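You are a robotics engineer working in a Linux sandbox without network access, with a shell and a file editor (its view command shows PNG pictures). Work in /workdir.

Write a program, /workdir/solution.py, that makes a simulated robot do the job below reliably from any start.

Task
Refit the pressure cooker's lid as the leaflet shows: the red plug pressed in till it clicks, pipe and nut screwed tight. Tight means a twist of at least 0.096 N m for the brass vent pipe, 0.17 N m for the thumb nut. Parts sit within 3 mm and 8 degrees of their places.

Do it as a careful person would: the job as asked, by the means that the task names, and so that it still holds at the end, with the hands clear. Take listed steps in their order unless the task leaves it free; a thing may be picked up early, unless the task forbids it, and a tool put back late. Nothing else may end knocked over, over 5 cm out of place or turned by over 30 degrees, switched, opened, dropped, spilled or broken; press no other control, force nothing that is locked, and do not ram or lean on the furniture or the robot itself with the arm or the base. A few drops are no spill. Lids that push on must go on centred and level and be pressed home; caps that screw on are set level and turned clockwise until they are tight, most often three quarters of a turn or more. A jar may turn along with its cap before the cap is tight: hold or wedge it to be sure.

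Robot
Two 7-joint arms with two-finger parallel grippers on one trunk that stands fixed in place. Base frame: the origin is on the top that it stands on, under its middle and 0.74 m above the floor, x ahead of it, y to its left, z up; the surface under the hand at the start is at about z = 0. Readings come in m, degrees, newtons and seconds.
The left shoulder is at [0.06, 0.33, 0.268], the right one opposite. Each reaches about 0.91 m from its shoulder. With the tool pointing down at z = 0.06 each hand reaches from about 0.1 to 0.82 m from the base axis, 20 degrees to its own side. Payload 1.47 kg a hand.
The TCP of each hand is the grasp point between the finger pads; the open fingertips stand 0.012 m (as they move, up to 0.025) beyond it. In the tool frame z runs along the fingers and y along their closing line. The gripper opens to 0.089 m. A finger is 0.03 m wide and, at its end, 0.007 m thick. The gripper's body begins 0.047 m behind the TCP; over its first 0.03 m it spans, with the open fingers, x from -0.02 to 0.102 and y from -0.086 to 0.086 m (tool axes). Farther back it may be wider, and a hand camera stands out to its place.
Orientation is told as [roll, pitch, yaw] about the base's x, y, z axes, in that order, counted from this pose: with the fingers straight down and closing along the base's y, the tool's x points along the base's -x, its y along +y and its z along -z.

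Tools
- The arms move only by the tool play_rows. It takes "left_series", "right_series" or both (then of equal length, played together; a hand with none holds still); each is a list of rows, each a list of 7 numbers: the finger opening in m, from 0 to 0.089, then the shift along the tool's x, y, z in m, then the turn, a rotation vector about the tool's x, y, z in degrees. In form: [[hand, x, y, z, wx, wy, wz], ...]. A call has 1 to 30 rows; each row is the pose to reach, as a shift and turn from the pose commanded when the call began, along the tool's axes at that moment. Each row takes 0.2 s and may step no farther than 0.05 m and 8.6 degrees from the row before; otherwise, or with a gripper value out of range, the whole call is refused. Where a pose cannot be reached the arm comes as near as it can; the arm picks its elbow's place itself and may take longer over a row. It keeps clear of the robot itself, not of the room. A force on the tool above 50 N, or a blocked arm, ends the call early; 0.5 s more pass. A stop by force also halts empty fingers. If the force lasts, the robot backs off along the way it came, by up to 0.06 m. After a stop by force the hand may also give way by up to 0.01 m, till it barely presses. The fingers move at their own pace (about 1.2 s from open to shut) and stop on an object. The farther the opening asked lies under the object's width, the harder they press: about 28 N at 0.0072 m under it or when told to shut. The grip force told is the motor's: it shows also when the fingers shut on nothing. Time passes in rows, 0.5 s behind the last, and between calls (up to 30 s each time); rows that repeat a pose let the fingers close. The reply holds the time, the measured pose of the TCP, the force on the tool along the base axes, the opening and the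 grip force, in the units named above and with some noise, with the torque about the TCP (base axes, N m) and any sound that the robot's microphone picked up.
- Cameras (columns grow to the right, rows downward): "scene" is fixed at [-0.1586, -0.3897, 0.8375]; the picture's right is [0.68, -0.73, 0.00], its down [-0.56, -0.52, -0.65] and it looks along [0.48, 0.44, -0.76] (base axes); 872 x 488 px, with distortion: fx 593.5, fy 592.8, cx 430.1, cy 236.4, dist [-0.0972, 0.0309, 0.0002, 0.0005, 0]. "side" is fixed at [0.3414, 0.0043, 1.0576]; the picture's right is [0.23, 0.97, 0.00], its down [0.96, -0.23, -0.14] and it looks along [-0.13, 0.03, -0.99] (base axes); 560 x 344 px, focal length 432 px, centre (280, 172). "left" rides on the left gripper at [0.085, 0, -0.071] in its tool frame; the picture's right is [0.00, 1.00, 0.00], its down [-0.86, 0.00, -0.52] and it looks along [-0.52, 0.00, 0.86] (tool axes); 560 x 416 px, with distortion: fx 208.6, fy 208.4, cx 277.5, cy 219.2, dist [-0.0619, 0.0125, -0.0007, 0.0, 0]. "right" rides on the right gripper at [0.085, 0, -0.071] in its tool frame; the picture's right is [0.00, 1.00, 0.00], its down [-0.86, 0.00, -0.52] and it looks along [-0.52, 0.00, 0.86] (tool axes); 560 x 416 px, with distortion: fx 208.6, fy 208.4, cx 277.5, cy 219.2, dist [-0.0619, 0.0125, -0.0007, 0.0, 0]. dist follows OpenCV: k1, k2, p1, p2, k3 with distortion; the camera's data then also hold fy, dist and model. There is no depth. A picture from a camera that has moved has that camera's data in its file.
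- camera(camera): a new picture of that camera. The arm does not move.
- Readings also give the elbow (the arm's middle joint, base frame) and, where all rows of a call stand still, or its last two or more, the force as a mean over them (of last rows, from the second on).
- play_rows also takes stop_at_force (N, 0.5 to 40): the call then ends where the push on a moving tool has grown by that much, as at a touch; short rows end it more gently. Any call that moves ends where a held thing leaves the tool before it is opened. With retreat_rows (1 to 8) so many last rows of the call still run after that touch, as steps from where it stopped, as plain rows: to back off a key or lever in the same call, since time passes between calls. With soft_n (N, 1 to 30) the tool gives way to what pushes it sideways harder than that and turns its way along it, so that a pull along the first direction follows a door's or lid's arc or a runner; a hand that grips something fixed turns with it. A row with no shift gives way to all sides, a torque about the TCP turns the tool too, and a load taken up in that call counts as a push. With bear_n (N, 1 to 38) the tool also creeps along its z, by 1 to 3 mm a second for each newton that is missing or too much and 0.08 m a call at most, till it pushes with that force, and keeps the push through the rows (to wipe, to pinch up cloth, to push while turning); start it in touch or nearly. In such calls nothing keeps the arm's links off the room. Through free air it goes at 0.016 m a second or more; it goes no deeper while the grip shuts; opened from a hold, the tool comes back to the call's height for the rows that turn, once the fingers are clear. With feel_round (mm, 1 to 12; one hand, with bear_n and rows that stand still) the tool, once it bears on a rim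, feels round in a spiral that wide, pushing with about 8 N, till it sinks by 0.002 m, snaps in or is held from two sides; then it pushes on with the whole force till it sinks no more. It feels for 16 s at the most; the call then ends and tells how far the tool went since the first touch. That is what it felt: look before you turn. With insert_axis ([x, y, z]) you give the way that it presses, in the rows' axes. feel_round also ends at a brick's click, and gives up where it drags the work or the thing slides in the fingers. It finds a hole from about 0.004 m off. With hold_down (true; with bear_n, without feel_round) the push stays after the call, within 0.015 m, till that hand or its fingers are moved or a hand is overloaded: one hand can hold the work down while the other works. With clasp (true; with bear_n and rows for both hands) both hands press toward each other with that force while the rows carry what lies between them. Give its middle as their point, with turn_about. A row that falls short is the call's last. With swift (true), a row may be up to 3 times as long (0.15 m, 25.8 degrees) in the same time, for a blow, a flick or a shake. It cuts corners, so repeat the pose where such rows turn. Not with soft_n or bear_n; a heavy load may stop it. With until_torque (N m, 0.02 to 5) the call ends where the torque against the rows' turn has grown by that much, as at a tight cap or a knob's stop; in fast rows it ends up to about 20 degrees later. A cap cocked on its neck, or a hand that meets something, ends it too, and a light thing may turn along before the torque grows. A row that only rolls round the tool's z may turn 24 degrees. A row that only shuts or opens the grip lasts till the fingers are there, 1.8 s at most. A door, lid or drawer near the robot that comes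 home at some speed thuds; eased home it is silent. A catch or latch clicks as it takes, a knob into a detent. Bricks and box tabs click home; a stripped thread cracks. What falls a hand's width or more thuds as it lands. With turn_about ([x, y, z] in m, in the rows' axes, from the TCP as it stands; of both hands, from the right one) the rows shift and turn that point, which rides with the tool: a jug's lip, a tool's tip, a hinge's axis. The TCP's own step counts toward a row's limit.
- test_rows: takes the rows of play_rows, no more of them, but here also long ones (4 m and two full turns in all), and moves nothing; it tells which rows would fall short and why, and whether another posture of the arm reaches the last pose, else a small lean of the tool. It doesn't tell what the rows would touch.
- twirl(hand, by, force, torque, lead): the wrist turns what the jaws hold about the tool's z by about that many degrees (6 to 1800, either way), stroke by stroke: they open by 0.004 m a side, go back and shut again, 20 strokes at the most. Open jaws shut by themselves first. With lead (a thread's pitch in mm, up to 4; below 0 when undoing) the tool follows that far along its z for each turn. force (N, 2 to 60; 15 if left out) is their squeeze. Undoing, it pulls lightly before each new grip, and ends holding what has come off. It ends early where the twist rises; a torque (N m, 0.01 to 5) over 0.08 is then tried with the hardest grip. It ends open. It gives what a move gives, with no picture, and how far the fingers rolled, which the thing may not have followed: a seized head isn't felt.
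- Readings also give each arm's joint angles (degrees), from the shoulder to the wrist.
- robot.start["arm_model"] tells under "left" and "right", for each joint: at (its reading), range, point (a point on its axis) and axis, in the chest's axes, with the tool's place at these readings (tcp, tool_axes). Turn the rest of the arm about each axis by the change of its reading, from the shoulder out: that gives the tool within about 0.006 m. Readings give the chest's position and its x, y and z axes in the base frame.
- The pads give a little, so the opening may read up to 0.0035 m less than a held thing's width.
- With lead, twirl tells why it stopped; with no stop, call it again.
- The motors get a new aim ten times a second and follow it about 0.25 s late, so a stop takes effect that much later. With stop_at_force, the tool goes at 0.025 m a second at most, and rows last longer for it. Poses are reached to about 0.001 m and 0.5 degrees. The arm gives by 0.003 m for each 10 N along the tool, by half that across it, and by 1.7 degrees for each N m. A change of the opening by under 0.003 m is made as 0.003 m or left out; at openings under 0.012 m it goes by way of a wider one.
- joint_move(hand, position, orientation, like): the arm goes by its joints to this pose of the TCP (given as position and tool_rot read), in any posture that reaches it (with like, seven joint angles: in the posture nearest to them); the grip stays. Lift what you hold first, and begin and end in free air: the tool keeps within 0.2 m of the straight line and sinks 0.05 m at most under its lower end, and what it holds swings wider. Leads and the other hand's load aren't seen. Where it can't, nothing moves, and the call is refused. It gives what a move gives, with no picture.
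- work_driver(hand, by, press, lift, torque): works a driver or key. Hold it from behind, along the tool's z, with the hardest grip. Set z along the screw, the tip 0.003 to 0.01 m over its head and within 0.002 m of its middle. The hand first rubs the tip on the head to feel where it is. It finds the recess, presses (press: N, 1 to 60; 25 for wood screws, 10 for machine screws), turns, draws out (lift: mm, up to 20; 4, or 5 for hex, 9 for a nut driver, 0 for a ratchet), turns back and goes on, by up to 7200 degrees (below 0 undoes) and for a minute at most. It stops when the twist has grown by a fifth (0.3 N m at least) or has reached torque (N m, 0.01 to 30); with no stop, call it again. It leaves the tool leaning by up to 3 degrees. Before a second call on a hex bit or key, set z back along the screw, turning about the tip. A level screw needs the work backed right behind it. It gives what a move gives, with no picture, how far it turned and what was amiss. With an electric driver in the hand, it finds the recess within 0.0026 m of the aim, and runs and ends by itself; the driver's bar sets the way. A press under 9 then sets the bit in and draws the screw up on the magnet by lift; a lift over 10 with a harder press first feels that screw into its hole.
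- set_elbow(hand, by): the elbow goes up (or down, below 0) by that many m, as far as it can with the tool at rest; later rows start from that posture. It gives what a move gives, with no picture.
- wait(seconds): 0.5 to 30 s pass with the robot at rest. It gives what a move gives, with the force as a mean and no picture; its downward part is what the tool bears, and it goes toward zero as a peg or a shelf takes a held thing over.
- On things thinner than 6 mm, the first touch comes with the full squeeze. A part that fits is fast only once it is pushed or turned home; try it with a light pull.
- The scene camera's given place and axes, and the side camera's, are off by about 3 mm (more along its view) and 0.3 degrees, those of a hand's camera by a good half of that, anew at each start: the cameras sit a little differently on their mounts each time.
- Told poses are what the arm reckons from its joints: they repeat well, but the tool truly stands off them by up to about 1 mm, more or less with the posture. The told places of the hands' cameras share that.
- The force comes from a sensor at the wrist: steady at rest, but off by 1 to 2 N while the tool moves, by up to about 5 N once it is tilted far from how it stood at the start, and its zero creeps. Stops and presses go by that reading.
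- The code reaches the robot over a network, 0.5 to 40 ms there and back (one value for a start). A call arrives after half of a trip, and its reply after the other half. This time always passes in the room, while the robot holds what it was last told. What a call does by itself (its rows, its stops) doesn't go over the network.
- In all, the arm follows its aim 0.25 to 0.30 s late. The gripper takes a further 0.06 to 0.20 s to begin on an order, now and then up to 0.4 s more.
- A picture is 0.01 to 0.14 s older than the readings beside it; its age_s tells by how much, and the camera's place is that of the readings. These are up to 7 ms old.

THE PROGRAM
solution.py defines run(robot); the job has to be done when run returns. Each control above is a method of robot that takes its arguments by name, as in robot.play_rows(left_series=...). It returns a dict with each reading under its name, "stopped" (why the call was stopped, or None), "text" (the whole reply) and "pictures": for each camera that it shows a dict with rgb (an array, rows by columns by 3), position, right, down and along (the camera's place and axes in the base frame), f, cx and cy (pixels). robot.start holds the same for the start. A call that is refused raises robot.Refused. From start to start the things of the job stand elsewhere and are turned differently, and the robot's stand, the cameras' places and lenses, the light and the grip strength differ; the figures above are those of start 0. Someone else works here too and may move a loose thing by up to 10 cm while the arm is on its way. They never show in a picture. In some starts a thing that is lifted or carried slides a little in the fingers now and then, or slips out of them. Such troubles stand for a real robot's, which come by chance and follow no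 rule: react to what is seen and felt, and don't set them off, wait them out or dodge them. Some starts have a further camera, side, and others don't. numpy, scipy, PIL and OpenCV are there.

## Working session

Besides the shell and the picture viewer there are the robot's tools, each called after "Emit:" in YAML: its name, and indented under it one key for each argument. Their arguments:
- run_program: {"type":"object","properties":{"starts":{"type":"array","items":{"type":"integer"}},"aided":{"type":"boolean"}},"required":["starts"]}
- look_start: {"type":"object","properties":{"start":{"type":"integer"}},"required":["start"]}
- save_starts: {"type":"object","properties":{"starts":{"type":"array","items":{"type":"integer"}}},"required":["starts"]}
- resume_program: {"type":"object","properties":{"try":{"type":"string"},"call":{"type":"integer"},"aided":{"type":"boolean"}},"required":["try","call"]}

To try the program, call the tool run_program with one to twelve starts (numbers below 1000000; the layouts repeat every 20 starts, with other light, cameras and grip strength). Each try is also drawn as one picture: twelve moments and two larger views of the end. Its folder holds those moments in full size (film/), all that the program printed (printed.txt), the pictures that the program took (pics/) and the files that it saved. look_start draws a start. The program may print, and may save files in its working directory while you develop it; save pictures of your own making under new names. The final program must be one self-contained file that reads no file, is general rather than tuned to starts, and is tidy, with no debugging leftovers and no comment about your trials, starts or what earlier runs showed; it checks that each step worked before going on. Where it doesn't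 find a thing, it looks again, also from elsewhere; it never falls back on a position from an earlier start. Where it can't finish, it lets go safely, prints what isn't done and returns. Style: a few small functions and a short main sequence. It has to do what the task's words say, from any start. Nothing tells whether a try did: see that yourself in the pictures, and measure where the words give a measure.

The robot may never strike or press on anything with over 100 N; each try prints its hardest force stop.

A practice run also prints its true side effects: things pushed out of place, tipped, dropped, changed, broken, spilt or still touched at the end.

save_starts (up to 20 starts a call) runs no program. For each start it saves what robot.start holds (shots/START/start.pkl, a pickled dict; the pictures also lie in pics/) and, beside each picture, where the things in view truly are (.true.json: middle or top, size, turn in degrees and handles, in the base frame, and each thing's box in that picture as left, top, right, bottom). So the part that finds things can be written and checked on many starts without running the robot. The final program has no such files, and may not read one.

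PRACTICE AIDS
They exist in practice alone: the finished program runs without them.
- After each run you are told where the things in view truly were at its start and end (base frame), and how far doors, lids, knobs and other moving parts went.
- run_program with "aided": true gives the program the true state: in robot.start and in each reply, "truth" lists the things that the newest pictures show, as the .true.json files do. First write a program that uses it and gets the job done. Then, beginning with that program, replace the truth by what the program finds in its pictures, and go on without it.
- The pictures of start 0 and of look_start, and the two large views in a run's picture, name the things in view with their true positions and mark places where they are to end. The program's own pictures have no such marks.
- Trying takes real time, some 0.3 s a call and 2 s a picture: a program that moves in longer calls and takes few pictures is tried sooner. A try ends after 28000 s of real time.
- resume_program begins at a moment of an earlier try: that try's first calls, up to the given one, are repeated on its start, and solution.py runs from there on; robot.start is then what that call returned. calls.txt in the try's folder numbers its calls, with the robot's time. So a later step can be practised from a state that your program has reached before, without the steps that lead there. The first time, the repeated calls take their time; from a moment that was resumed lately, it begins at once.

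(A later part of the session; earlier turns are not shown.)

```bash
cd /workdir && cat p2.py
```

```text
def box(x, y, z, spacing=0.009):
    """Points that fill a box, given by its ranges."""
    ticks = [np.linspace(a, b, int(abs(b - a) / spacing) + 2) for a, b in (x, y, z)]
    return np.array(list(product(*ticks)))


def finger_boxes(gap):
    """Pads and links of both fingers, in the hand's frame (x away from its camera, z up)."""
    g = gap / 2
    one = [box((-0.015, 0.015), (g, g + 0.007), (-TIP, -0.012)),
           box((-0.016, 0.016), (g, g + 0.014), (-0.012, 0.012)),
           box((-0.019, 0.019), (g, g + 0.027), (0.012, 0.035)),
           box((-0.022, 0.022), (0.6 * g, g + 0.044), (0.035, 0.075), 0.02)]
    return one + [points * [1, -1, 1] for points in one]


HAND_BODY = np.concatenate([box((-0.042, 0.042), (-0.066, 0.066), (0.075, 0.17), 0.025),
                            box((-0.108, -0.04), (-0.018, 0.018), (0.062, 0.11), 0.02),
                            box((0.04, 0.06), (-0.024, 0.024), (0.082, 0.13), 0.025),
                            box((-0.05, 0.05), (-0.05, 0.05), (0.17, 0.31), 0.035)])


# ------------------------------------------------------------------- things

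def ring(x, y, z, radius, count):
    """A level circle as edge pieces: each a point and one a little farther along."""
    angle = np.linspace(0, 2 * np.pi, count, endpoint=False)[:, None] + [0, 0.01]
    return np.stack([x + radius * np.cos(angle), y + radius * np.sin(angle), z + 0 * angle], -1)


def polyline(corners, z, spacing=0.003):
    """A level line through these corners, as edge pieces."""
    pieces = []
    for a, b in zip(corners, corners[1:]):
        a, b = np.r_[a, z], np.r_[b, z]
        share = np.linspace(0, 1, int(np.linalg.norm(b - a) / spacing) + 3)[1:-1, None] + [0, 0.001]
        pieces.append(a + share[..., None] * (b - a))
    return np.concatenate(pieces)


def barrel_edges(radius, low, high, eye):
    """The edges of a cylinder about z that show to an eye."""
    near, far = (high, low) if eye[2] > (low + high) / 2 else (low, high)
    facing = np.arctan2(eye[1], eye[0])
    limb = np.arccos(min(radius / np.hypot(*eye[:2]), 0.99))
    at = lambda a, z: np.stack(np.broadcast_arrays(radius * np.cos(a), radius * np.sin(a), z), -1)
    heights = np.linspace(low, high, 7)[1:-1, None] + [0, 0.0001]
    return np.concatenate([ring(0, 0, near, radius, 28),
                           at(facing + np.linspace(-limb, limb, 10)[:, None] + [0, 0.01], far),
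                           at(facing - limb, heights), at(facing + limb, heights)])


class Shape:
    """A round thing's form about its own middle.

    barrels: (radius, from, to, colour), with heights from the foot.
    """
    # Pitches of rest, each with the yaws to try; and turns that only the edges tell apart.
    attitudes = [(0, [0]), (90, range(-90, 90, 15)), (90, range(90, 270, 15)), (180, [0])]
    facings = ()

    def __init__(self, height, barrels):
        self.height, self.colours = height, sorted({colour for *_, colour in barrels})
        self.foot = np.array([0, 0, -height / 2])
        self.barrels = [(r, a - height / 2, b - height / 2) for r, a, b, _ in barrels]
        self.solids = [(np.r_[ring(0, 0, a, r, 16), ring(0, 0, b, r, 16)][:, 0] + self.foot, colour)
                       for r, a, b, colour in barrels]

    points = property(lambda self: np.concatenate([points for points, _ in self.solids]))
    size = property(lambda self: np.ptp(self.points, axis=0).max())
    radius = property(lambda self: self.points[:, 1].max())

    def rest(self, pitch):
        """Height of the middle over what it stands or lies on."""
        return np.abs(axes([0, 0, 0, 0, pitch])[2]) @ [self.radius, 0, self.height / 2]

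    def edges(self, pose, eye):
        """Edge pieces in the base frame; those that the thing itself hides have no length."""
        eye = (eye - pose[:3]) @ axes(pose)
        pieces = np.concatenate([barrel_edges(*barrel, eye) for barrel in self.barrels])
        rays = pieces[:, :1] + np.outer([0.001, 0.002, 0.004, 0.007, 0.011, 0.016], eye / np.linalg.norm(eye))
        out, z = np.hypot(rays[..., 0], rays[..., 1]), rays[..., 2]
        hidden = np.any([(out < r - 0.0005) & (a < z) & (z < b) for r, a, b in self.barrels], axis=(0, 2))
        pieces[hidden, 1] = pieces[hidden, 0]
        return placed(pieces, pose)


class Handle(Shape):
    attitudes = [(0, range(-90, 90, 5))]
    facings = (0, 180)

    def __init__(self):
        super().__init__(0.016, [(0.0165, 0, 0.016, 'dull')])
        half = [(-0.0815, 0.014), (-0.0285, 0.014), (0.066, 0.0165), (0.076, 0.0135), (0.0815, 0.006)]
        outline = half + [(x, -y) for x, y in half[::-1]] + half[:1]
        self.solids = [(np.concatenate([polyline(outline, z, 0.01)[:, 0] for z in (-0.008, 0.008)]), 'dull')]
        self.marks = np.concatenate([polyline(outline, 0.008)]
                                    + [ring(x, 0, 0.008, 0.0037, 20) for x in (-0.0705, -0.0435)])

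    def edges(self, pose, eye):
        return placed(self.marks, pose)


# seat: the part's foot on the lid. proud: how much higher it sits before it is pressed or screwed.
# depth: how far it goes into or onto its seat. bite: the fingertips' height over its foot.
Part = namedtuple('Part', 'seat proud depth width bite torque', defaults=[0])
PARTS = {
    'plug': Part((-0.036, -0.03, 0.028), 0.001, 0.008, 0.018, 0.0095),
    'pin': Part((-0.036, 0.03, 0.027), 0, 0.009, 0.013, 0.0115),
    'pipe': Part((0, 0, 0.028), 0.005, 0.008, 0.0186, 0.0115, 0.096),
    'weight': Part((0, 0, 0.05), 0, 0.015, 0.029, 0.015),
    'handle': Part((0.1135, 0, 0.03), 0, 0.03, 0.028, 0.003),
    'nut': Part((0.07, 0, 0.046), 0.006, 0.014, 0.025, 0.003, 0.17),
}
SHAPES = {
    'plug': Shape(0.019, [(0.0047, 0.0012, 0.008, 'red'), (0.009, 0.008, 0.0178, 'red')]),
    'pin': Shape(0.021, [(0.003, 0.0005, 0.009, 'bright'), (0.0065, 0.009, 0.0205, 'gold')]),
    'pipe': Shape(0.037, [(0.004, 0.0005, 0.0095, 'gold'), (0.0093, 0.0095, 0.0205, 'gold'),
                          (0.003, 0.0205, 0.037, 'gold')]),
    'weight': Shape(0.032, [(0.004, 0, 0.015, 'bright'), (0.013, 0, 0.015, 'bright'),
                            (0.0143, 0.015, 0.0276, 'black'), (0.0108, 0.0276, 0.032, 'dull')]),
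    'handle': Handle(),
    'nut': Shape(0.014, [(0.0037, 0, 0.014, 'bright'), (0.0125, 0, 0.014, 'bright')]),
}
STUD = Shape(0.012, [(0.003, 0, 0.012, 'bright')])
LID_TOP = 0.0265


class Lid(Shape):
    """The lid, with the parts that are seated on it by now."""
    attitudes = [(0, [0])]
    facings = np.arange(0, 360, 1.5)
    bare_seats = {
        'plug': ring(-0.036, -0.03, 0.036, 0.011, 24), 'pin': ring(-0.036, 0.03, 0.036, 0.008, 24),
        'pipe': ring(0, 0, 0.036, 0.011, 24),
        'handle': polyline([(0.0345, -0.0135), (0.088, -0.0135), (0.088, 0.0135), (0.0345, 0.0135),
                            (0.0345, -0.0135)], 0.03)}
    posts = [ring(0.043, 0, 0.044, 0.003, 8), ring(0.07, 0, 0.06, 0.003, 8), *bare_seats.values()]

    def __init__(self, seated):
        super().__init__(LID_TOP, [(0.09, 0, 0.012, 'grey'), (0.074, 0.012, LID_TOP, 'grey')])
        self.rims = np.r_[ring(0, 0, 0.012, 0.09, 90), ring(0, 0, LID_TOP, 0.074, 90)]
        self.seated = seated

    def seat(self, name, pose):
        return shifted(pose, PARTS[name].seat + self.foot - SHAPES[name].foot)

    def stud(self, pose):
        return shifted(pose, (0.07, 0, 0.054) + self.foot)

    def edges(self, pose, eye):
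        pieces = [placed(self.rims + self.foot, pose), STUD.edges(self.stud(pose), eye)]
        for name, marks in self.bare_seats.items():
            if name not in self.seated:
                pieces.append(placed(marks + self.foot, pose))
            elif name != 'pipe':
                droop = np.array([0, 0, -0.0022, 0, 5]) * (name == 'handle')
                pieces.append(SHAPES[name].edges(self.seat(name, pose) + droop, eye))
        return np.concatenate(pieces)


# ------------------------------------------------------------------- vision

GLOSSY = ('grey', 'dull', 'bright')     # only the upper side shows these; the rest mirrors the table


def ramp(value, zero, one):
    return np.clip((value - zero) / (one - zero), 0, 1).astype(np.float32)


def colour_masks(rgb):
    """How much each pixel shows each colour, judged against the blue table."""
    light = np.log(cv2.GaussianBlur(rgb.astype(np.float32), (0, 0), 0.6) + 6)
    blue = light[..., 2] - light[..., 0]
    table = np.median(light[blue > np.percentile(blue, 88) - 0.15], axis=0)
    red, green, blue = np.moveaxis(light - table, 2, 0)
    warm, reddish = ramp(red - blue, 0.55, 0.85), ramp(red - green, 0.7, 0.95)
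    bare = ramp(red - blue, 0.3, 0.15)
    grey = (1 - bare) * (1 - warm)
    return {'table': bare, 'grey': grey, 'red': reddish,
            'gold': warm * (1 - reddish) * ramp(green - blue, 0.2, 0.8),
            'dull': grey * ramp(green, 0.4, 0.15), 'bright': grey * ramp(green, -0.85, -0.45),
            'black': np.maximum(grey * ramp(green, -0.05, -0.35), ramp(green, -0.7, -1) * (1 - warm))}


class View:
    """A picture from a hand's camera, without what the hidden solids cover."""

    def __init__(self, picture, mount, hidden=()):
        self.picture = picture
        self.mounted(mount)
        self.image = cv2.GaussianBlur(np.sqrt(picture['rgb'].astype(np.float32)), (0, 0), 0.6)
        self.masks = colour_masks(picture['rgb'])
        self.open = np.ones(self.image.shape[:2], np.float32)
        self.open[int(0.88 * len(self.open)):] = 0
        for points in hidden:
            hull = cv2.convexHull(self.pixels(points).round().astype(np.int32))
            cv2.fillConvexPoly(self.open, hull, 0)
            cv2.polylines(self.open, [hull], True, 0, 3)

    def mounted(self, mount):
        """Correct the camera's told place by a shift and a turn along its own axes."""
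        u, _, v = np.linalg.svd(np.transpose([self.picture[k] for k in ('right', 'down', 'along')]))
        self.eye = self.picture['position'] + u @ v @ mount[:3]
        self.axes = u @ v @ Rotation.from_rotvec(mount[3:]).as_matrix()

    def pixels(self, points):
        lens = self.picture
        k1, k2, p1, p2, k3 = lens.get('dist', np.zeros(5))
        seen = (points - self.eye) @ self.axes
        x, y = np.moveaxis(np.clip(seen[..., :2] / np.maximum(seen[..., 2:], 1e-3), -2.5, 2.5), -1, 0)
        r = x * x + y * y
        scale = 1 + r * (k1 + r * (k2 + r * k3))
        return np.stack([lens['cx'] + lens['f'] * (x * scale + 2 * p1 * x * y + p2 * (r + 2 * x * x)),
                         lens['cy'] + lens.get('fy', lens['f']) * (y * scale + p1 * (r + 2 * y * y)
                                                                   + 2 * p2 * x * y)], -1)

    def sample(self, colour, points):
        """The colour's share at these points, and whether they are in sight."""
        where = self.pixels(points).astype(np.float32)
        in_sight = cv2.remap(self.open, where, None, cv2.INTER_LINEAR)
        return cv2.remap(self.masks[colour], where, None, cv2.INTER_LINEAR) * in_sight, in_sight

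    def edges(self, pieces, reach):
        """For each edge piece: its normal, where along it the picture's edge lies, how clear
        that is, and whether the piece is in sight."""
        ends = self.pixels(pieces)
        normal = (ends[:, 1] - ends[:, 0])[:, ::-1] * [1, -1]
        normal /= np.linalg.norm(normal, axis=1)[:, None] + 1e-12
        across = np.arange(-reach - 1, reach + 1.1, 0.25)
        where = (ends[:, :1] + across[:, None] * normal[:, None]).astype(np.float32)
        profile = cv2.remap(self.image, where, None, cv2.INTER_CUBIC, borderMode=cv2.BORDER_REPLICATE)
        step = np.linalg.norm(profile[:, 4:] - profile[:, :-4], axis=2)
        before, here, after, across = step[:, :-2], step[:, 1:-1], step[:, 2:], across[3:-3]
        peaks = here * (here >= before) * (here > after)
        best = np.arange(len(ends)), np.argmax(peaks * np.exp(-(across / reach) ** 2), axis=1)
        fine = (before - after)[best] / ((before + after - 2 * here)[best] - 1e-6)
        offset = across[best[1]] + np.clip(fine / 8, -0.25, 0.25)
        in_sight = cv2.remap(self.open, where, None, cv2.INTER_NEAREST).min(axis=1)
        clearness = np.minimum(peaks[best] / 0.6, 1) * in_sight
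        return normal, np.sum(normal * ends[:, 0], axis=1) + offset, clearness, in_sight


def level_grid(xs, ys, z):
    return np.stack(np.broadcast_arrays(xs[:, None], ys, z), -1)


def stencils(shape, pose, view, cell, size=64):
    """Weights, by colour, that favour the thing's colours inside its outline and not around it."""
    layers = {colour: np.zeros((size, size), np.uint8) for colour in shape.colours + ['any']}
    fill = lambda colour, corners, value: cv2.fillConvexPoly(layers[colour], cv2.convexHull(corners),
                                                             value, cv2.LINE_AA, 4)
    solids = [(placed(points, pose), colour) for points, colour in shape.solids]
    for points, colour in sorted(solids, key=lambda solid: -np.linalg.norm(solid[0].mean(0) - view.eye).round(5)):
        rays = points - view.eye
        flat = ((view.eye + rays * (pose[2] - view.eye[2]) / rays[:, 2:] - pose[:3]) / cell)[:, 1::-1]
        flat = (16 * (flat + size // 2)).astype(np.int32)
        for other in layers:
            fill(other, flat, 255 * (other == 'any'))
        fill(colour, flat[points[:, 2] > points[:, 2].mean() - (0.0001 if colour in GLOSSY else 1)], 255)
    whole, weights, area = layers.pop('any'), {}, 1
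    for colour, layer in layers.items():
        inside = sum(cv2.erode(layer, np.ones((2, 2)), anchor=(k, k)) / 2 for k in (0, 1))
        around = cv2.dilate(whole, cv2.getStructuringElement(cv2.MORPH_ELLIPSE, (7, 7))) - whole
        around = around * (cv2.dilate(layer, np.ones((11, 11))) > 0)
        weights[colour] = inside - around * (inside.sum() / max(around.sum(), 1))
        area += inside.sum()
    return {colour: np.float32(weight / area) for colour, weight in weights.items()}


def match(shape, views, spot, floor, pitch, yaws):
    """The score (up to 1) and pose of the best fit of a thing's outline near a spot."""
    cell = (1.15 * shape.size + 0.05) / 64
    span, z = np.arange(-44, 44) * cell, floor + shape.rest(pitch)
    grid = level_grid(spot[0] + span, spot[1] + span, z)
    patches = {(view, colour): view.sample(colour, grid)[0] for view in views for colour in shape.colours}
    found = []
    for yaw in yaws:
        pose = np.r_[spot, z, yaw, pitch]
        scores = sum(cv2.matchTemplate(patches[view, colour], weights, cv2.TM_CCORR)
                     for view in views for colour, weights in stencils(shape, pose, view, cell).items())
        pose[:2] += (np.array(np.unravel_index(scores.argmax(), scores.shape)) - 12) * cell
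        found.append((scores.max() / len(views), pose))
    return best_of(found)


def best_of(found):
    return max(found, key=lambda entry: entry[0], default=(0, None))


def fit_edges(views, edges_for, start, reaches=(5, 3, 2, 1.5, 1.2), stiffness=0):
    """Fit parameters so that edges_for(parameters, view) lie on the pictures' edges.
    The stiffness holds parameters toward zero."""
    pixels = lambda x: np.concatenate([view.pixels(edges_for(x, view)[:, 0]) for view in views])
    x = np.array(start, float)
    for reach in reaches:
        normal, at, weight, _ = map(np.concatenate, zip(*(view.edges(edges_for(x, view), reach) for view in views)))
        here, step = pixels(x), 0 * x
        motion = np.stack([(pixels(x + nudge) - here) / 1e-6 for nudge in 1e-6 * np.eye(len(x))], -1)
        slopes, miss = np.einsum('ni,nip->np', normal, motion), at - np.sum(normal * here, axis=1)
        damping = np.diag(1e-5 * np.sum(motion ** 2, axis=(0, 1)) + 1e-6 + stiffness)
        for _ in range(10):
            trusted = slopes.T * weight ** 2 / (1 + (4 * (miss - slopes @ step) / reach) ** 2)
            step = np.linalg.solve(trusted @ slopes + damping, trusted @ miss - stiffness * x)
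        x += step
    return x


def agreement(shape, pose, views):
    """The share of a thing's edges that the pictures show where the pose has them."""
    shares = []
    for view in views:
        pieces = shape.edges(pose, view.eye)
        normal, at, weight, in_sight = view.edges(pieces, 2)
        miss = np.sum(normal * view.pixels(pieces[:, 0]), axis=1) - at
        shares.append(np.mean((weight * np.exp(-miss ** 2) + 0.4 * (1 - in_sight))[normal.any(axis=1)]))
    return np.mean(shares)


def refine(shape, views, pose):
    """The pose fitted to the pictures' edges; for lid and handle also the way they point."""
    turns = len(shape.facings) or pose[4] == 90
    posed = lambda x: np.array([x[0], x[1], pose[2], x[2] if turns else pose[3], pose[4]])
    fit = lambda x: posed(fit_edges(views, lambda x, view: shape.edges(posed(x), view.eye), x[[0, 1, 3]]))
    quality = lambda guess: agreement(shape, guess, views)
    centred = fit(pose)
    guesses = sorted((turned(centred, by) for by in shape.facings), key=quality)[-2:]
    return max(map(fit, guesses), key=quality, default=centred)


def measure(shape, views, spot, floor, likely):
    """How well (up to 1) and in which pose the pictures show a thing near a spot.
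    Where they leave it open, the likely yaw and pitch decide."""
    sees = lambda view: view.sample('table', np.array([[[*spot, floor + 0.01]]]))[1][0, 0] > 0.5
    views, found = sorted(filter(sees, views), key=lambda view: np.linalg.norm(view.eye[:2] - spot))[:4], []
    for pitch, yaws in shape.attitudes if views else []:
        score, pose = match(shape, views, spot, floor, pitch, likely[0] + np.array(yaws))
        if score > 0.3:
            pose = refine(shape, views[:3], pose)
            doubt = 0.03 * (pitch != likely[1]) + 0.01 * (yaws[0] > 0)
            found.append((0.6 * score + 0.4 * agreement(shape, pose, views[:3]) - doubt, pose))
    return best_of(found)


def offset(shape, view, pose, frame, reach):
    """How far a thing is off a pose, along the x and y of a frame and within this reach of each."""
    posed = lambda x: np.r_[pose[:3] + axes(frame)[:, :2] @ x, pose[3:]]
    start = max(product(*(np.arange(-most, most + 1e-6, 0.0008) for most in reach)),
                key=lambda x: agreement(shape, posed(x), [view]))
    return fit_edges([view], lambda x, view: shape.edges(posed(x), view.eye), start, (2, 1.5))


def measure_mount(shape, views, pose):
    """How the camera truly sits on the hand, and a thing's pose, from views of it from several sides."""
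    posed = lambda x: np.array([x[0], x[1], pose[2], x[2], 0])

    def edges_for(x, view):
        view.mounted(x[3:])
        return shape.edges(posed(x), view.eye)
    x = fit_edges(views, edges_for, np.r_[pose[[0, 1, 3]], np.zeros(6)], (8, 5, 3, 2, 1.5, 1.2),
                  np.r_[np.zeros(6), np.full(3, 1e4)])
    return x[3:], posed(x)
```

```bash
cd /workdir && cat p3.py
```

```text
# -------------------------------------------------------------------- table

CELL = 0.0025
GROUND = level_grid(np.arange(-0.2, 0.8, CELL), np.arange(-0.75, 0.75, CELL), 0)
SURE = 0.5      # the score from which a thing counts as found


def post(x, y, radius, top):
    return ring(x, y, top, radius, 16)[:, 0]


TRUNK = [post(0, 0, 0.057, 0.07), post(0, 0, 0.02, 1)]
BRACKET = box((-0.13, 0.077), (-0.026, 0.026), (0.113, 0.113))
BEHIND_ARMS = (GROUND[..., 0] < 0.03) & (np.abs(GROUND[..., 1]) > 0.3)


def cells(points):
    index = ((points[..., :2] - GROUND[0, 0, :2]) / CELL).round().astype(np.int32)
    return tuple(np.moveaxis(np.clip(index, 0, np.subtract(GROUND.shape[:2], 1)), -1, 0))


def disk(radius):
    return cv2.getStructuringElement(cv2.MORPH_ELLIPSE, (2 * round(radius / CELL) + 1,) * 2)


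def footprint(points, margin=0):
    hull = cv2.convexHull(np.stack(cells(points)[::-1], -1).astype(np.int32))
    return cv2.dilate(cv2.fillConvexPoly(np.zeros(GROUND.shape[:2], np.uint8), hull, 1), disk(margin)) > 0


class Table:
    """Where the top is bare, where the things are and which are on the lid by now."""

    def __init__(self, hands):
        self.bare = np.zeros(GROUND.shape[:2], bool)
        self.columns = TRUNK + [post(*hand.base, 0.068, 0.07) for hand in hands]
        self.things, self.seated, self.met = {}, [], set()
        self.lid = Lid(self.seated)
        self.shapes = {**SHAPES, 'lid': self.lid}

    def seat(self, name):
        return self.lid.seat(name, self.things['lid'])

    def outlines(self, *without):
        """The solids of all known things but these, of the lid's bosses and of the robot, as points."""
        poses, solids = dict(self.things), list(self.columns)
        if 'lid' in poses:
            poses.update({name: self.seat(name) for name in self.seated})
            solids += [placed(marks[:, 0] + self.lid.foot, poses['lid']) for marks in self.lid.posts]
        return solids + [placed(points, pose) for name, pose in poses.items() if name not in without
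                         for points, _ in self.shapes[name].solids]

    def learn(self, views, afresh=False):
        if afresh:
            self.bare[:], self.met = False, set()
        for view in views:
            self.bare |= view.sample('table', GROUND)[0] > 0.6

    def beyond(self):
        """How far each cell lies behind the front of the leaflet or the wall."""
        covered = cv2.morphologyEx(np.uint8(~self.bare), cv2.MORPH_CLOSE, disk(0.005))
        covered = cv2.morphologyEx(covered, cv2.MORPH_OPEN, disk(0.022)) * (GROUND[..., 0] > 0.3)
        labels = ndimage.label(covered)[0]
        return CELL * np.cumsum(np.maximum.accumulate(labels == labels[-1, 0]), axis=0)

    def heights(self, without=None):
        behind = self.beyond()
        front = GROUND[np.argmax(behind[:, np.abs(GROUND[0, :, 1]) < 0.3] > 0, axis=0).min(), 0, 0]
        clutter = cv2.morphologyEx(np.uint8(~self.bare), cv2.MORPH_OPEN, disk(CELL))
        heights = np.maximum(0.02 * clutter, np.minimum(0.01 * (behind > 0) + 1.5 * behind, 0.28))
        heights[GROUND[..., 0] > front + 0.19] = 1
        for points in self.outlines(without) + [BRACKET]:
            heights = np.maximum(heights, footprint(points) * points[:, 2].max())
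        return heights.astype(np.float32)

    def floor(self, name, spots):
        """The height on which a thing would rest at these spots."""
        if name == 'lid':
            return 0
        return LID_TOP * (np.linalg.norm(spots[..., :2] - self.things['lid'][:2], axis=-1) < 0.074)

    def likely_spots(self, name, views):
        """Where the views show patches of a thing's colours and size that nothing else explains."""
        shape = self.shapes[name]
        allowed = cv2.erode(np.uint8(footprint(GROUND[self.bare])), disk(0.02)) > 0
        allowed &= ((self.beyond() == 0) | (name == 'lid')) & ~BEHIND_ARMS
        for points in self.outlines(name, 'lid'):
            allowed &= ~footprint(points, 0.004)
        grid = GROUND[::2, ::2].copy()
        grid[..., 2] = self.floor(name, grid) + shape.height / 2
        for colour in shape.colours:
            share, in_sight = np.sum([view.sample(colour, grid) for view in views], axis=0)
            votes, scale = share / (in_sight + 0.5), (shape.radius + shape.size / 4) / (3 * CELL)
            blobs = ndimage.gaussian_filter(votes, 0.7 * scale) - ndimage.gaussian_filter(votes, 2 * scale)
            blobs *= (blobs == ndimage.maximum_filter(blobs, 5)) * allowed[::2, ::2]
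            yield from grid.reshape(-1, 3)[np.argsort(-blobs, axis=None)[:4], :2]

    def find(self, name, views):
        """Look for a thing where it was last seen, then all over; true if it was found."""
        shape, last = self.shapes[name], self.things.pop(name, None)
        score, pose = 0, None
        if last is not None:
            score, pose = measure(shape, views, last[:2], last[2] - shape.rest(last[4]), last[3:])
        if score < SURE + 0.1:
            score, pose = best_of([(score, pose)] + [
                measure(shape, views, spot, self.floor(name, spot), (0, 90 * (name == 'pipe')))
                for spot in self.likely_spots(name, views)])
        if score >= SURE:
            self.things[name] = pose
            self.bare |= footprint(placed(shape.points, pose), 0 if name in self.met else 0.012)
            self.met.add(name)
        return name in self.things

    def free_spots(self, hand, name):
        """Places where this hand could put a part down and take it up well, the best first."""
        heights = self.heights(name)
        heights[footprint(placed(SHAPES['handle'].points, self.seat('handle')))] += 0.03
        room, headroom = (CELL * ndimage.distance_transform_edt(heights <= z)[::12, ::12] for z in (0, 0.068))
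        spots = GROUND[::12, ::12, :2]
        away = lambda point: np.linalg.norm(spots - point[:2], axis=2)
        cost = (away(self.things['lid']) + 0.5 * away(self.things.get(name, hand.pose))
                + 2 * np.abs(away(hand.base) - 0.33)
                + 8 * np.maximum(0.05 + SHAPES[name].size / 2 - room, 0) + 4 * np.maximum(0.15 - headroom, 0))
        usable = room > 0.015 + SHAPES[name].size / 2
        return spots[usable][np.argsort(cost[usable])]


# ----------------------------------------------------------------- planning

HOVER = 0.075       # how far back from a grip the hand looks at the part
TIPPED = 105        # the pitch at which an upside-down part is let go, to fall on its side
LEANS = [(0, 0), (0, 0.008), (0, -0.008), (0, 0.0125), (0, -0.0125),      # lean and shift of a grip
         (20, -0.008), (35, -0.008), (50, -0.008), (-20, 0.008), (-35, 0.008)]
THIN_ENDS = {'plug': [(-0.019, 0.0094)], 'pin': [(-0.019, 0.006)], 'pipe': [(0.0195, 0.006), (-0.0265, 0.008)]}
# A part's way from where it is to a goal: the grip, the part's width there and the fingers' opening.
Move = namedtuple('Move', 'grip width gap part goal stroke', defaults=[None, 0])


class Space:
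    """Tells where a hand has room."""

    def __init__(self, heights):
        self.levels = [cv2.dilate(heights, disk(margin)) for margin in (0.0025, 0.005, 0.01, 0.02)]

    def above(self, points, poses, level, by):
        points = np.concatenate([placed(points, pose) for pose in poses])
        return np.all(points[:, 2] > self.levels[level][cells(points)] + by)

    def room(self, poses, gap):
        """0 if the hand would touch something, up to 4 with ample room."""
        if not self.above(HAND_BODY, poses, 2, 0.008):
            return 0
        fingers = np.concatenate(finger_boxes(gap))
        return sum(self.above(fingers, poses, level, 0.001) for level in range(4))

    def route(self, hand, start, end, gap, load=None):
        """Legs up, across and down again, as low as is safe; None if there is no way."""
        points = np.concatenate([HAND_BODY, *finger_boxes(gap)] + ([] if load is None else [load]))
        for draw, height in product((0, 0.8), np.arange(0.13, 0.38, 0.04)):
            up, over = (np.r_[pose[:2], max(pose[2], height), pose[3:]] for pose in (start, end))
            across = hand.swing(up, over, draw)
            if self.above(points, across, 2, 0.018):
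                legs = [steps(start, up), across, steps(over, end)]
                if self.room(legs[2], gap):
                    return [leg for leg, a, b in zip(legs, (start, up, over), (up, over, end)) if np.any(a != b)]


def opening(width):
    return max(width, 0.012) + 0.014


def hover(grip):
    return shifted(grip, [0, 0, HOVER])


def holds(name, pose, centred):
    """Ways to hold a part: the fingers' middle on it, their yaws to it and the width that they span."""
    shape, width = SHAPES[name], PARTS[name].width
    if name == 'handle':
        spans = [(-0.05, width)] + [(x, 0.031) for x in (0, -0.025, 0.04) if not centred]
        return [([x, 0, 0], (0, 180), span) for x, span in spans]
    if pose[4] != 90:
        return [([0, 0, 0], range(0, 360, 15 if centred else 30), width)]
    widest = np.mean(max(shape.barrels)[1:])
    return ([([0, 0, widest], (0, 180), width), ([0, 0, 0], (90, 270), shape.height)]
            + [([0, 0, z], (0, 180), span) for z, span in THIN_ENDS.get(name, [])])


def plain_grips(name, pose, centred):
    """Grips across a part as it rests: upright and centred, or also leaning and shifted."""
    floor, moves = pose[2] - SHAPES[name].rest(pose[4]), []
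    bite = PARTS[name].bite if pose[4] == 0 else 0.003
    for point, yaws, width in holds(name, pose, centred):
        for yaw, (lean, shift) in product(yaws, LEANS[:1] if centred or width < 0.01 else LEANS):
            level = floor + max(bite, 0.003 + 0.007 * abs(np.sin(np.radians(lean))))
            grip = shifted(np.r_[placed(point, pose)[:2], level, pose[3] + yaw, lean], [shift, 0, TIP])
            moves += [Move(grip, width, gap, pose) for gap in (opening(width), opening(width) - 0.008)]
    return moves


def corner_grip(name, pose, x, z, lean, width):
    """A leaning grip with the fingers' low corner at a point given in the part's frame."""
    corner = np.r_[placed([x, 0, z], pose), pose[3], lean]
    return Move(shifted(corner, [-0.015, 0, TIP]), width, opening(width), pose)


def righting_grips(name, pose):
    """Grips on the top end of a lying part, from which the hand can stand it on its foot."""
    shape = SHAPES[name]
    along, lean, width = (0.035, 50, 0.006) if name == 'pipe' else (0.0175, 59, PARTS[name].width)
    return [corner_grip(name, pose, shape.radius - 0.002, along - shape.height / 2, lean, width)]


def tipping_grips(name, pose):
    """Grips on an upside-down part, from which the hand can lay it on its side."""
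    low = SHAPES[name].height / 2 - 0.002
    return [corner_grip(name, turned(pose, by), -0.002, low, 55, PARTS[name].width) for by in range(0, 360, 20)]


def seat_goals(table, hand, name, move):
    """Ways to hold the part in its seat; for a screw, with the stroke that the wrist has there."""
    seat = raised(table.seat(name), PARTS[name].proud)
    if name == 'handle':
        return [move._replace(goal=seat)]
    facing = lambda twist: np.r_[seat[:3], hand.bearing(seat) + 180 + twist - move.grip[3] + move.part[3], 0]
    strokes = (180, 120, 72) if PARTS[name].torque else (0,)
    return [move._replace(goal=facing(middle + stroke / 2), stroke=stroke)
            for stroke in strokes for middle in (0, 30, -30, 60, -60, 90, -90)]


def resting_goals(table, hand, name, move, pitch):
    """Ways to put the part down on a free spot, with the hand crosswise to the arm."""
    for spot, twist in product(table.free_spots(hand, name)[:60], (90, -90)):
        yaw = hand.bearing(spot) + 180 + twist - move.grip[3] + move.part[3]
        goal = np.r_[spot, SHAPES[name].rest(pitch), yaw, pitch]
        tips = placed([[-0.015, 0, -TIP], [0.015, 0, -TIP]], carried(move.grip, move.part, goal))
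        yield move._replace(goal=raised(goal, max(0.002 - tips[:, 2].min(), 0)))


def at_rest(name, goal):
    """How a part will rest once it is let go at a goal over the table."""
    pitch = 90 if goal[4] == TIPPED else goal[4]
    return np.r_[goal[:2], SHAPES[name].rest(pitch), goal[3], pitch]


def held_points(name, move):
    return (placed(SHAPES[name].points, move.part) - move.grip[:3]) @ axes(move.grip)


def delivery(space, hand, name, move, start):
    """Legs that bring a held part from start into its goal, or None."""
    down = hand.wound(carried(move.grip, move.part, move.goal))
    turn = steps(down, turned(down, -move.stroke))
    if not (hand.at_ease(down) and hand.at_ease(turn[-1])):
        return None
    over = raised(down, HOVER)
    if not space.room(turn + steps(down, over, 0.02) + steps(down, hover(down), 0.02), opening(move.width)):
        return None
    if move.goal[4] in (90, TIPPED) and not ranked(space, hand, righting_grips(name, at_rest(name, move.goal))):
        return None
    legs = space.route(hand, start, over, move.width, held_points(name, move))
    return None if legs is None else legs + [steps(over, down), turn]


def ranked(space, hand, moves):
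    """Of these grips, the best with room for each way to hold the hand; the very best first."""
    found = []
    for move in moves:
        grip = hand.wound(move.grip)
        room = hand.at_ease(grip) and space.room(steps(hover(grip), grip, 0.015), move.gap)
        if room:
            cost = ((0, 2, 1, 0.3, 0)[room] + abs(hand.twist(grip)) / 150 + abs(grip[4]) / 25
                    + 140 * (opening(move.width) - move.gap) + 20 * np.linalg.norm(grip[:2] - move.part[:2]))
            found.append((cost, move._replace(grip=grip)))
    best = {}
    for _, move in sorted(found, key=lambda entry: entry[0]):
        best.setdefault((*move.grip[3:].round(), move.width), move)
    return list(best.values())


def first_goal(space, hand, name, moves, start, legs=()):
    """The first of these moves that the arm can carry out from start, after the given legs."""
    ways = ((move, delivery(space, hand, name, move, start)) for move in moves)
    for move, way in islice(filter(lambda entry: entry[1], ways), 10):
        if hand.can_follow([*legs, *way]):
            return move


def reachable(space, hand, moves):
    """Those of these grips that the arm can get to, each with the legs there and back up."""
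    for move in moves:
        start = hover(move.grip)
        legs = space.route(hand, hand.pose, start, move.gap)
        if legs is not None and hand.can_follow(legs + [steps(start, move.grip)]):
            yield move, legs + [steps(start, move.grip), [start]]
```

```bash
cd /workdir && cat p4.py dbg.py
```

```text
# ---------------------------------------------------------------------- job

LOOKOUTS = [(0.27, 0.22, 0.26), (0.26, 0.08, 0.22), (0.3, 0.38, 0.22)]


class Job:
    def __init__(self, robot):
        self.robot = robot
        self.hands = [Hand(robot, 'left'), Hand(robot, 'right')]
        self.table = Table(self.hands)
        self.table.learn(self.view(hand, robot.start['pictures'][hand.name]) for hand in self.hands)
        self.held = None        # hand, name and move of the part that was taken last
        self.missed = []        # grips that did not work

    # looking

    def view(self, hand, picture=None):
        picture = picture or hand.picture()
        solids = finger_boxes(hand.width) + ([] if hand.load is None else [hand.load])
        return View(picture, hand.mount, [placed(points, hand.pose) for points in solids])

    def look_round(self, hand, spot, twists):
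        """Views from one spot with the wrist turned by these angles."""
        self.make_room(hand)
        views = []
        for twist in twists if hand.twist(hand.pose) > 0 else twists[::-1]:
            self.travel(hand, np.r_[spot, hand.bearing(spot) + 180 + twist, 0])
            views.append(self.view(hand))
        return views

    def survey(self, wanted):
        """Look over the table, from further places if need be, till these things are found."""
        table, views = self.table, {}
        for lookout in LOOKOUTS:
            for hand in sorted(self.hands, key=Hand.parked):
                spot = np.multiply(lookout, [1, hand.side, 1])
                views.update(dict.fromkeys(self.look_round(hand, spot, (135, 45, -45, -135)), hand))
            table.learn(views)
            if table.find('lid', views) and not all(hand.mount.any() for hand in self.hands):
                for hand in sorted(self.hands, key=Hand.parked):
                    self.tried(self.calibrate, hand)
                for view, hand in views.items():
                    view.mounted(hand.mount)
                table.learn(views, afresh=True)
            if table.find('lid', views):
                for name in ('plug', 'pipe', 'pin', 'handle', 'weight', 'nut'):
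                    name in table.seated or table.find(name, views)
            missing = [name for name in ('lid', *wanted) if name not in table.things]
            if not missing:
                return
        raise Setback(f'not found: {", ".join(missing)}')

    def calibrate(self, hand):
        """Measure how the hand's camera sits, from three views of the lid."""
        views = self.look_round(hand, np.r_[self.table.things['lid'][:2], 0.15], (110, 0, -110))
        if not self.table.find('lid', views):
            raise Setback('the lid is not where it was')
        hand.mount, self.table.things['lid'] = measure_mount(self.table.lid, views, self.table.things['lid'])

    def sight_lid(self, hand, view):
        """Measure the lid anew; if it has moved, look for it from higher up and return false."""
        lid = refine(self.table.lid, [view], self.table.things['lid'])
        if agreement(self.table.lid, lid, [view]) > 0.5:
            self.table.things['lid'] = lid
            return True
        if not self.table.find('lid', self.look_round(hand, np.r_[hand.pose[:2], 0.27], (90, 0, -90))):
            raise Setback('the lid is not where it was')
        return False

    # moving

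    def travel(self, hand, pose, name=None):
        """Take the hand through free air to a pose; name is the part that it goes to."""
        if 'lid' in self.table.things:
            legs = Space(self.table.heights(name)).route(hand, hand.pose, pose, hand.width, hand.load)
        else:
            up = np.r_[hand.pose[:2], max(hand.pose[2], 0.26), hand.pose[3:]]
            legs = [steps(hand.pose, up), hand.swing(up, pose)]
        if legs is None:
            raise Setback(f'no free way for the {hand.name} hand')
        hand.move(legs)

    def park(self, hand):
        if not hand.parked():
            self.travel(hand, hand.parking())
            hand.straighten()

    def make_room(self, hand):
        for other in self.hands:
            if other is not hand:
                self.park(other)

    def options(self, name, aside):
        """Grips and goals for a part: to its seat, else onto its foot, else to a better place."""
        pose = self.table.things[name]
        if pose[4] == 90:
            yield righting_grips(name, pose), partial(resting_goals, pitch=0)
        elif pose[4] == 180:
            yield tipping_grips(name, pose), partial(resting_goals, pitch=TIPPED)
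        elif not aside:
            yield plain_grips(name, pose, centred=True), seat_goals
        yield plain_grips(name, pose, centred=False), partial(resting_goals, pitch=pose[4])

    def plan(self, name, aside):
        """A hand and the best move that it can make with the part."""
        spot = self.table.things[name][:2]
        awkward = lambda hand: abs(np.linalg.norm(spot - hand.base) - 0.25) + 0.08 * hand.parked()
        space = Space(self.table.heights(name))
        for grips, goals in self.options(name, aside):
            for hand in sorted(self.hands, key=awkward):
                moves = [move for move in ranked(space, hand, grips)
                         if not any(alike(move.grip, grip) for grip in self.missed)]
                if moves:
                    self.make_room(hand)
                for move, legs in islice(reachable(space, hand, moves), 3):
                    move = first_goal(space, hand, name, goals(self.table, hand, name, move), hover(move.grip), legs)
                    if move:
                        return hand, move
        raise Setback(f'the {name} is out of reach')

    # handling

    def pick(self, hand, name, move):
        """Go to a part, look and take it; returns the move as made, or None if it needs a new plan."""
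        hand.grip(move.gap)
        self.travel(hand, hover(move.grip), name)
        views = [self.view(hand)]
        self.table.learn(views)
        if not self.table.find(name, views):
            raise Setback(f'the {name} is not where it was')
        seen = self.table.things[name]
        seen[3] = move.part[3] + wrap(seen[3] - move.part[3])
        grip = carried(move.grip, move.part, seen)
        if not (alike(seen, move.part)
                and Space(self.table.heights(name)).room(steps(hover(grip), grip, 0.015), move.gap)):
            return None
        self.missed.append(grip)
        hand.settle(shifted(grip, [0, 0, 0.04]))
        if hand.feel(grip, 4):
            raise Setback(f'the fingers met something at the {name}')
        hand.settle(grip)
        move = move._replace(grip=hand.pose, part=seen)
        hand.grip(move.width - 0.005 if name in ('plug', 'pin', 'weight') else 0)
        hand.load, self.held = held_points(name, move), (hand, name, move)
        del self.table.things[name]
        self.check_hold()
        self.missed.pop()
        hand.go(raised(hand.pose, 0.01))
        hand.go(hover(hand.pose))
        return move

    def check_hold(self):
        hand, name, move = self.held
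        if not hand.holding() or abs(hand.width - move.width) > 0.004:
            raise Setback(f'the {name} is not in the fingers')

    def let_go(self):
        hand, _, move = self.held
        hand.grip(np.clip(hand.width + 0.006, move.gap, 0.089))
        hand.load = None
        hand.go(hover(hand.pose))

    def put_down(self, move):
        hand, name, _ = self.held
        down = hand.wound(carried(move.grip, move.part, move.goal))
        self.travel(hand, raised(down, HOVER))
        hand.go(raised(down, 0.015))
        if not hand.holding():
            raise Setback(f'the {name} is not in the fingers')
        hand.feel(raised(down, -0.001), 4)
        self.let_go()
        self.table.things[name] = at_rest(name, move.goal)

    def fetch(self, name, aside=False):
        """Get a part into a hand, ready for its seat; or, with aside, just move it to a free spot."""
        for _ in range(10):
            if name not in self.table.things or 'lid' not in self.table.things:
                self.survey([name])
            hand, move = self.plan(name, aside)
            if not hand.mount.any():
                self.calibrate(hand)
                continue
            move = self.pick(hand, name, move)
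            if move and move.goal[2] > LID_TOP:
                return
            if move:
                self.put_down(move)
                if aside:
                    return
        raise Setback(f'no good grip on the {name}')

    def aim(self):
        """Look at lid and part from over the seat; returns the hand's pose with the part resting there."""
        hand, name, move = self.held
        for _ in range(3):
            down = self.seated_hand()
            self.travel(hand, shifted(down, [0, 0.06 * (name == 'handle'), HOVER]))
            self.check_hold()
            view, pose = self.view(hand), hand.pose
            if self.sight_lid(hand, view) and np.linalg.norm(self.seated_hand()[:2] - down[:2]) < 0.015:
                break
        else:
            raise Setback('the lid cannot be measured')
        expected = carried(move.part, move.grip, pose)
        reach = 0.0032 if name == 'handle' else 0.012, 0.0016
        along, across = offset(SHAPES[name], View(view.picture, hand.mount), expected, pose, reach)
        if abs(along) > 0.004:
            raise Setback(f'the {name} has slid in the fingers')
        down = shifted(self.seated_hand(), [-0.7 * along, -across, 0])
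        if name == 'nut':
            stud = self.table.lid.stud(self.table.things['lid'])
            down[:2] += offset(STUD, view, stud, np.zeros(5), (0.0032, 0.0032))
        return down

    def seated_hand(self):
        hand, name, move = self.held
        seat = raised(self.table.seat(name), PARTS[name].proud)
        if name != 'handle':
            seat[3] = move.goal[3]
        return hand.wound(carried(move.grip, move.part, seat))

    def insert(self, down):
        """Lower the held part into its seat, feeling for the way in if it lands on the rim."""
        hand, name, move = self.held
        drop = PARTS[name].depth - PARTS[name].proud
        high = lambda: hand.pose[2] > down[2] + 0.2 * drop + 0.001
        hand.go(raised(down, HOVER))
        hand.settle(raised(down, drop + 0.004))
        hand.feel(raised(down, -0.004), 3)
        if high() or PARTS[name].torque:
            hand.roll([0] * 10, bear_n=6)
        if high():
            hand.roll([0] * 10, bear_n=7, feel_round=3)
        sunk = hand.pose[2] < down[2] - 0.0033
        if not (high() or sunk):
            return True
        hand.go(raised(hand.pose, HOVER))
        if sunk and name == 'nut':      # it looks alike both ways up, but takes the thread one way only
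            self.held = hand, name, move._replace(part=np.r_[move.part[:4], 180])
            raise Setback('the nut is upside down')
        return False

    def touch(self, hand, name):
        """Bring the shut fingertips down on a seated part; returns how high it stands over its place."""
        top = np.r_[raised(self.table.seat(name), SHAPES[name].height / 2 + TIP)[:3], hand.pose[3], 0]
        hand.grip(0)
        hand.go(raised(top, 0.02))
        hand.feel(raised(top, -0.005), 2.5)
        return hand.pose[2] - top[2]

    def press_home(self, hand):
        for force in (15, 25, 32, 38, 38):
            if 'snap' not in hand.sounds and 'click' not in hand.sounds:
                hand.roll([0] * 4, bear_n=force)
        return 'snap' in hand.sounds or 'click' in hand.sounds

    def regrip(self, pose):
        """Open, turn back to a pose and shut again; returns the wrist's reading with no twist on it."""
        hand, name, _ = self.held
        hand.grip(PARTS[name].width + 0.008)
        back = hand.pose[3] - pose[3]
        hand.roll(np.linspace(0, back, int(abs(back) / 22) + 2)[1:])
        hand.settle(pose)
        zero = hand.moment[2]
        hand.grip(0)
        self.check_hold()
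        return zero

    def tighten(self, pose):
        """Turn on slowly, pressing the lid down, till the twist is well over what the part needs."""
        hand, name, _ = self.held
        for press in (10, 14, 18, 14):
            zero, twist = self.regrip(pose), 0
            for _ in range(5):
                hand.roll([1.5, 3, 4.5], bear_n=press)
                if hand.pose[2] < pose[2] - 0.004:
                    break
                twist = hand.moment[2] - zero
                if twist > 1.25 * PARTS[name].torque:
                    return True
            if twist < 0.05:
                break
        return False

    def screw(self):
        """Run the part down its thread stroke by stroke, and tighten it."""
        hand, name, move = self.held
        level = PARTS[name].seat[2] + PARTS[name].bite + TIP + 0.0028
        start = np.r_[hand.pose[:2], level, hand.pose[3], 0]
        if hand.gap > 0:
            self.regrip(start)
        for _ in range(3600 // move.stroke):
            stopped = hand.roll(np.arange(12, move.stroke + 1, 12), bear_n=4, until_torque=0.09)
            if stopped and self.tighten(start):
                return
            self.regrip(start)
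        raise Setback(f'the {name} does not get tight')

    def clear_for_handle(self):
        """Move the nut aside if the handle would come to lie over it."""
        nut = self.table.things.get('nut')
        covered = footprint(placed(SHAPES['handle'].points, self.table.seat('handle')), 0.04)
        if nut is not None and covered[cells(nut)]:
            self.fetch('nut', aside=True)

    def set_in(self, name):
        if name == 'handle':
            self.clear_for_handle()
        self.fetch(name)
        self.held[0].sounds = ''
        if not (self.insert(self.aim()) or self.insert(self.aim())):
            raise Setback(f'the {name} does not go into its seat')
        self.table.seated.append(name)

    def come_back(self):
        """Bring the hand round the seated part again, to finish what a setback broke off."""
        hand, name, move = self.held
        self.make_room(hand)
        hand.grip(opening(move.width))
        for _ in range(2):
            self.travel(hand, raised(self.seated_hand(), HOVER))
            self.sight_lid(hand, self.view(hand))
        hand.go(raised(self.seated_hand(), 0.04))
        if hand.feel(self.seated_hand()):
            raise Setback(f'the fingers met something at the {name}')
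        hand.load = held_points(name, move)

    def check_seated(self):
        """Feel that the part stands at its height; the plug is then pressed home."""
        hand, name, _ = self.held
        excess = self.touch(hand, name) - 0.001 * (name == 'plug')
        clicked = name != 'plug' or (abs(excess) < 0.003 and self.press_home(hand))
        hand.go(hover(hand.pose))
        if excess < -0.003 or (excess > 0.003 and not PARTS[name].torque):
            self.table.seated.remove(name)
            self.table.things[name] = raised(self.table.seat(name), max(excess, 0))
        if abs(excess) > 0.003 or not clicked:
            raise Setback(f'the {name} is not home')

    def fit(self, name):
        if name in self.table.seated:
            self.come_back()
        else:
            self.set_in(name)
        if PARTS[name].torque:
            self.screw()
        self.let_go()
        if name != 'handle':
            self.check_seated()

    def recover(self):
        """Get the hands empty and up again after a setback."""
        if self.held and self.held[0].load is not None:
            hand, name, move = self.held
            if name in self.table.seated or not hand.holding() or hand.pose[2] < move.grip[2] + 0.005:
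                self.let_go()
            else:
                goals = resting_goals(self.table, hand, name, move, move.part[4])
                self.put_down(first_goal(Space(self.table.heights()), hand, name, goals, hand.pose)
                              or move._replace(goal=move.part))
        for hand in self.hands:
            if hand.pose[2] < 0.095:
                hand.go(hover(hand.pose))

    def withdraw(self, hand):
        if hand.load is not None:
            self.let_go()
        self.park(hand)

    def tried(self, step, *args):
        """Make a step; if it meets a setback, say so and return false."""
        try:
            step(*args)
        except (Setback, self.robot.Refused) as setback:
            print(f'Setback: {setback}')
            return False
        return True

    def persist(self, name):
        """Fit a part, beginning afresh after each setback; true once it is home."""
        for _ in range(8):
            if self.tried(self.fit, name):
                return True
            self.tried(self.recover) or self.tried(self.recover)
        return False


def run(robot):
    job, to_do = Job(robot), list(PARTS)
    job.tried(job.survey, PARTS)
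    while to_do and job.persist(to_do[0]):
        to_do.pop(0)
    for hand in sorted(job.hands, key=Hand.parked):
        job.tried(job.withdraw, hand)
    print(f'Not done: {", ".join(to_do)}.' if to_do else 'The lid is refitted.')


# ---- development only
import pickle as _pk, time as _tm, traceback as _tb, functools as _ft
np.set_printoptions(precision=4, suppress=True, linewidth=200)
_S = {'truth': {}, 'views': [], 'calls': 0, 't': 0, 'tests': 0}
_SHORT = {'small cooker lid': 'lid', 'yellow pressure pin': 'pin', 'valve weight': 'weight', 'black lid handle': 'handle',
          'red safety plug': 'plug', 'brass vent pipe': 'pipe', 'thumb nut': 'nut', 'leaflet': 'leaflet', 'valve board': 'board'}
def _f(v):
    if isinstance(v, np.ndarray) and v.shape == (5,): return '[%.1f %.1f %.1f %.1f %.0f]' % (*(v[:3] * 1e3), *v[3:])
    if isinstance(v, Hand): return v.name[0].upper()
    if isinstance(v, Move): return 'Move(grip%s w%.0f/%.0f goal%s %d)' % (_f(v.grip), v.width * 1e3, v.gap * 1e3, _f(v.goal), v.stroke)
    if isinstance(v, tuple): return '(' + ' '.join(map(_f, v)) + ')'
    if isinstance(v, (float, np.floating)): return '%.4f' % v
    if isinstance(v, (list, View, dict)): return type(v).__name__
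    return str(v)
def _tr(n):
    t = _S['truth'].get(n)
    return '' if not t else '<%s %.0f %.0f f%.0f y%.0f t%.0f>' % (n, t['centre'][0] * 1e3, t['centre'][1] * 1e3, t['foot_top_z'][0] * 1e3, t['yaw'], t['tilt'])
_L = []
def _log(*a): _L.append(' '.join(map(str, ('c%d t%.0f' % (_S['calls'], _S['t']), *a))))
class _Robot:
    def __init__(s, r): s.r = r; s.start = r.start; s.Refused = r.Refused
    def __getattr__(s, k):
        def call(**kw):
            _S['calls'] += 1
            try: r = getattr(s.r, k)(**kw)
            except s.r.Refused as e:
                _log('REFUSED', k, str(e)[:150]); raise
            _S['t'] = r.get('time', _S['t'])
            if k == 'test_rows':
                _S['tests'] += 1
                if 'every row' not in r['text']: _log('  test:', r['text'][:130].replace('\n', ' '))
            if k == 'camera':
                _S['now'] = {_SHORT[t['name']]: t for t in r.get('truth') or []}; _S['truth'].update(_S['now'])
            _S['w'] = (r.get('left_finger_gap'), r.get('right_finger_gap'))
            if r.get('heard'): _log('HEARD', r['heard'])
            opts = {a: b for a, b in kw.items() if 'series' not in a}
            if k == 'play_rows' and (r['stopped'] or 'bear_n' in opts):
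                h = 'left' if 'left_series' in kw else 'right'
                _log('    ', opts, (np.array(r[h + '_position']) * 1e3).round(1), r[h + '_tool_rot'][2], 'F', r[h + '_wrist_force'], 'Mz', r[h + '_moment'][2], 'gap', r[h + '_finger_gap'], (r['stopped'] or '').replace('stopped in row', 'r').replace(' (%s hand)' % h, '')[:40])
            return r
        return call
def _wrap(cls, name, extra=lambda *a: '', n=9):
    fn = getattr(cls, name)
    def w(self, *a, **k):
        out = fn(self, *a, **k)
        _log(name, *map(_f, a[:n]), '->', _f(out), extra(self, *a))
        return out
    setattr(cls, name, w)
_view = Job.view
def _v(self, hand, picture=None):
    v = _view(self, hand, picture)
    _S['views'].append(dict(call=_S['calls'], hand=hand.name, picture={k: x for k, x in v.picture.items()}, pose=hand.pose, width=hand.width, mount=hand.mount,
                            load=hand.load, truth=_S.get('now'), things=dict(self.table.things), seated=list(self.table.seated), held=getattr(self,'held',None) and (self.held[1], tuple(self.held[2]))))
    return v
Job.view = _v
_measure = measure
def measure(*a):
    out = _measure(*a); _S.setdefault('scores', []).append(round(float(out[0]), 2)); return out
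_wrap(Table, 'find', lambda s, n, v: '%s %s %s' % (_f(s.things.get(n)), _tr(n), _S.pop('scores', '')))
_wrap(Job, 'sight_lid', lambda s, h, v: '%s %s agree %.2f' % (_f(s.table.things['lid']), _tr('lid'), _S['ag']))
_agreement = agreement
def agreement(*a):
    _S['ag'] = _agreement(*a); return _S['ag']
_wrap(Job, 'calibrate', lambda s, h: '%s %s %s' % (h.mount, _f(s.table.things['lid']), _tr('lid')))
_wrap(Job, 'plan')
_wrap(Job, 'pick', lambda s, h, n, m: 'w %.4f' % h.width, 2)
_wrap(Job, 'put_down', n=0)
_wrap(Job, 'aim', lambda s: _tr(s.held[1]) + _f(carried(s.held[2].part, s.held[2].grip, s.held[0].pose)) + ' off %s' % (_S['off'] * 1e3).round(1))
_wrap(Job, 'insert', lambda s, d: _f(s.held[0].pose))
_ho = offset
def offset(*a):
    out = _ho(*a)
    if a[0] is STUD: _log('stud', (out * 1e3).round(1)); return out
    _S['off'] = out
    if abs(out[0]) > .003: _log('off', out, _f(a[2]), [_tr(n) for n in SHAPES if SHAPES[n] is a[0]])
    return out
_wrap(Job, 'touch'); _wrap(Job, 'tighten'); _wrap(Job, 'fit')
_init = Setback.__init__
def _si(self, *a): _log('SETBACK', *a, _S.get('w')); _S.setdefault('sb', []).append('c%d %s' % (_S['calls'], a[0])); _init(self, *a)
Setback.__init__ = _si
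_run = run
def run(robot):
    t0 = _tm.time()
    try: _run(_Robot(robot))
    except Exception: print(_tb.format_exc()[-1500:]); _S.setdefault('sb', []).append('CRASH')
    open('log.txt', 'w').write('\n'.join(_L) + '\n')
    _pk.dump(_S['views'], open('views.pkl', 'wb'))
    print('END calls %d tests %d t %.0f real %.0f' % (_S['calls'], _S['tests'], _S['t'], _tm.time() - t0), 'cpu %.0f' % _tm.process_time())
```

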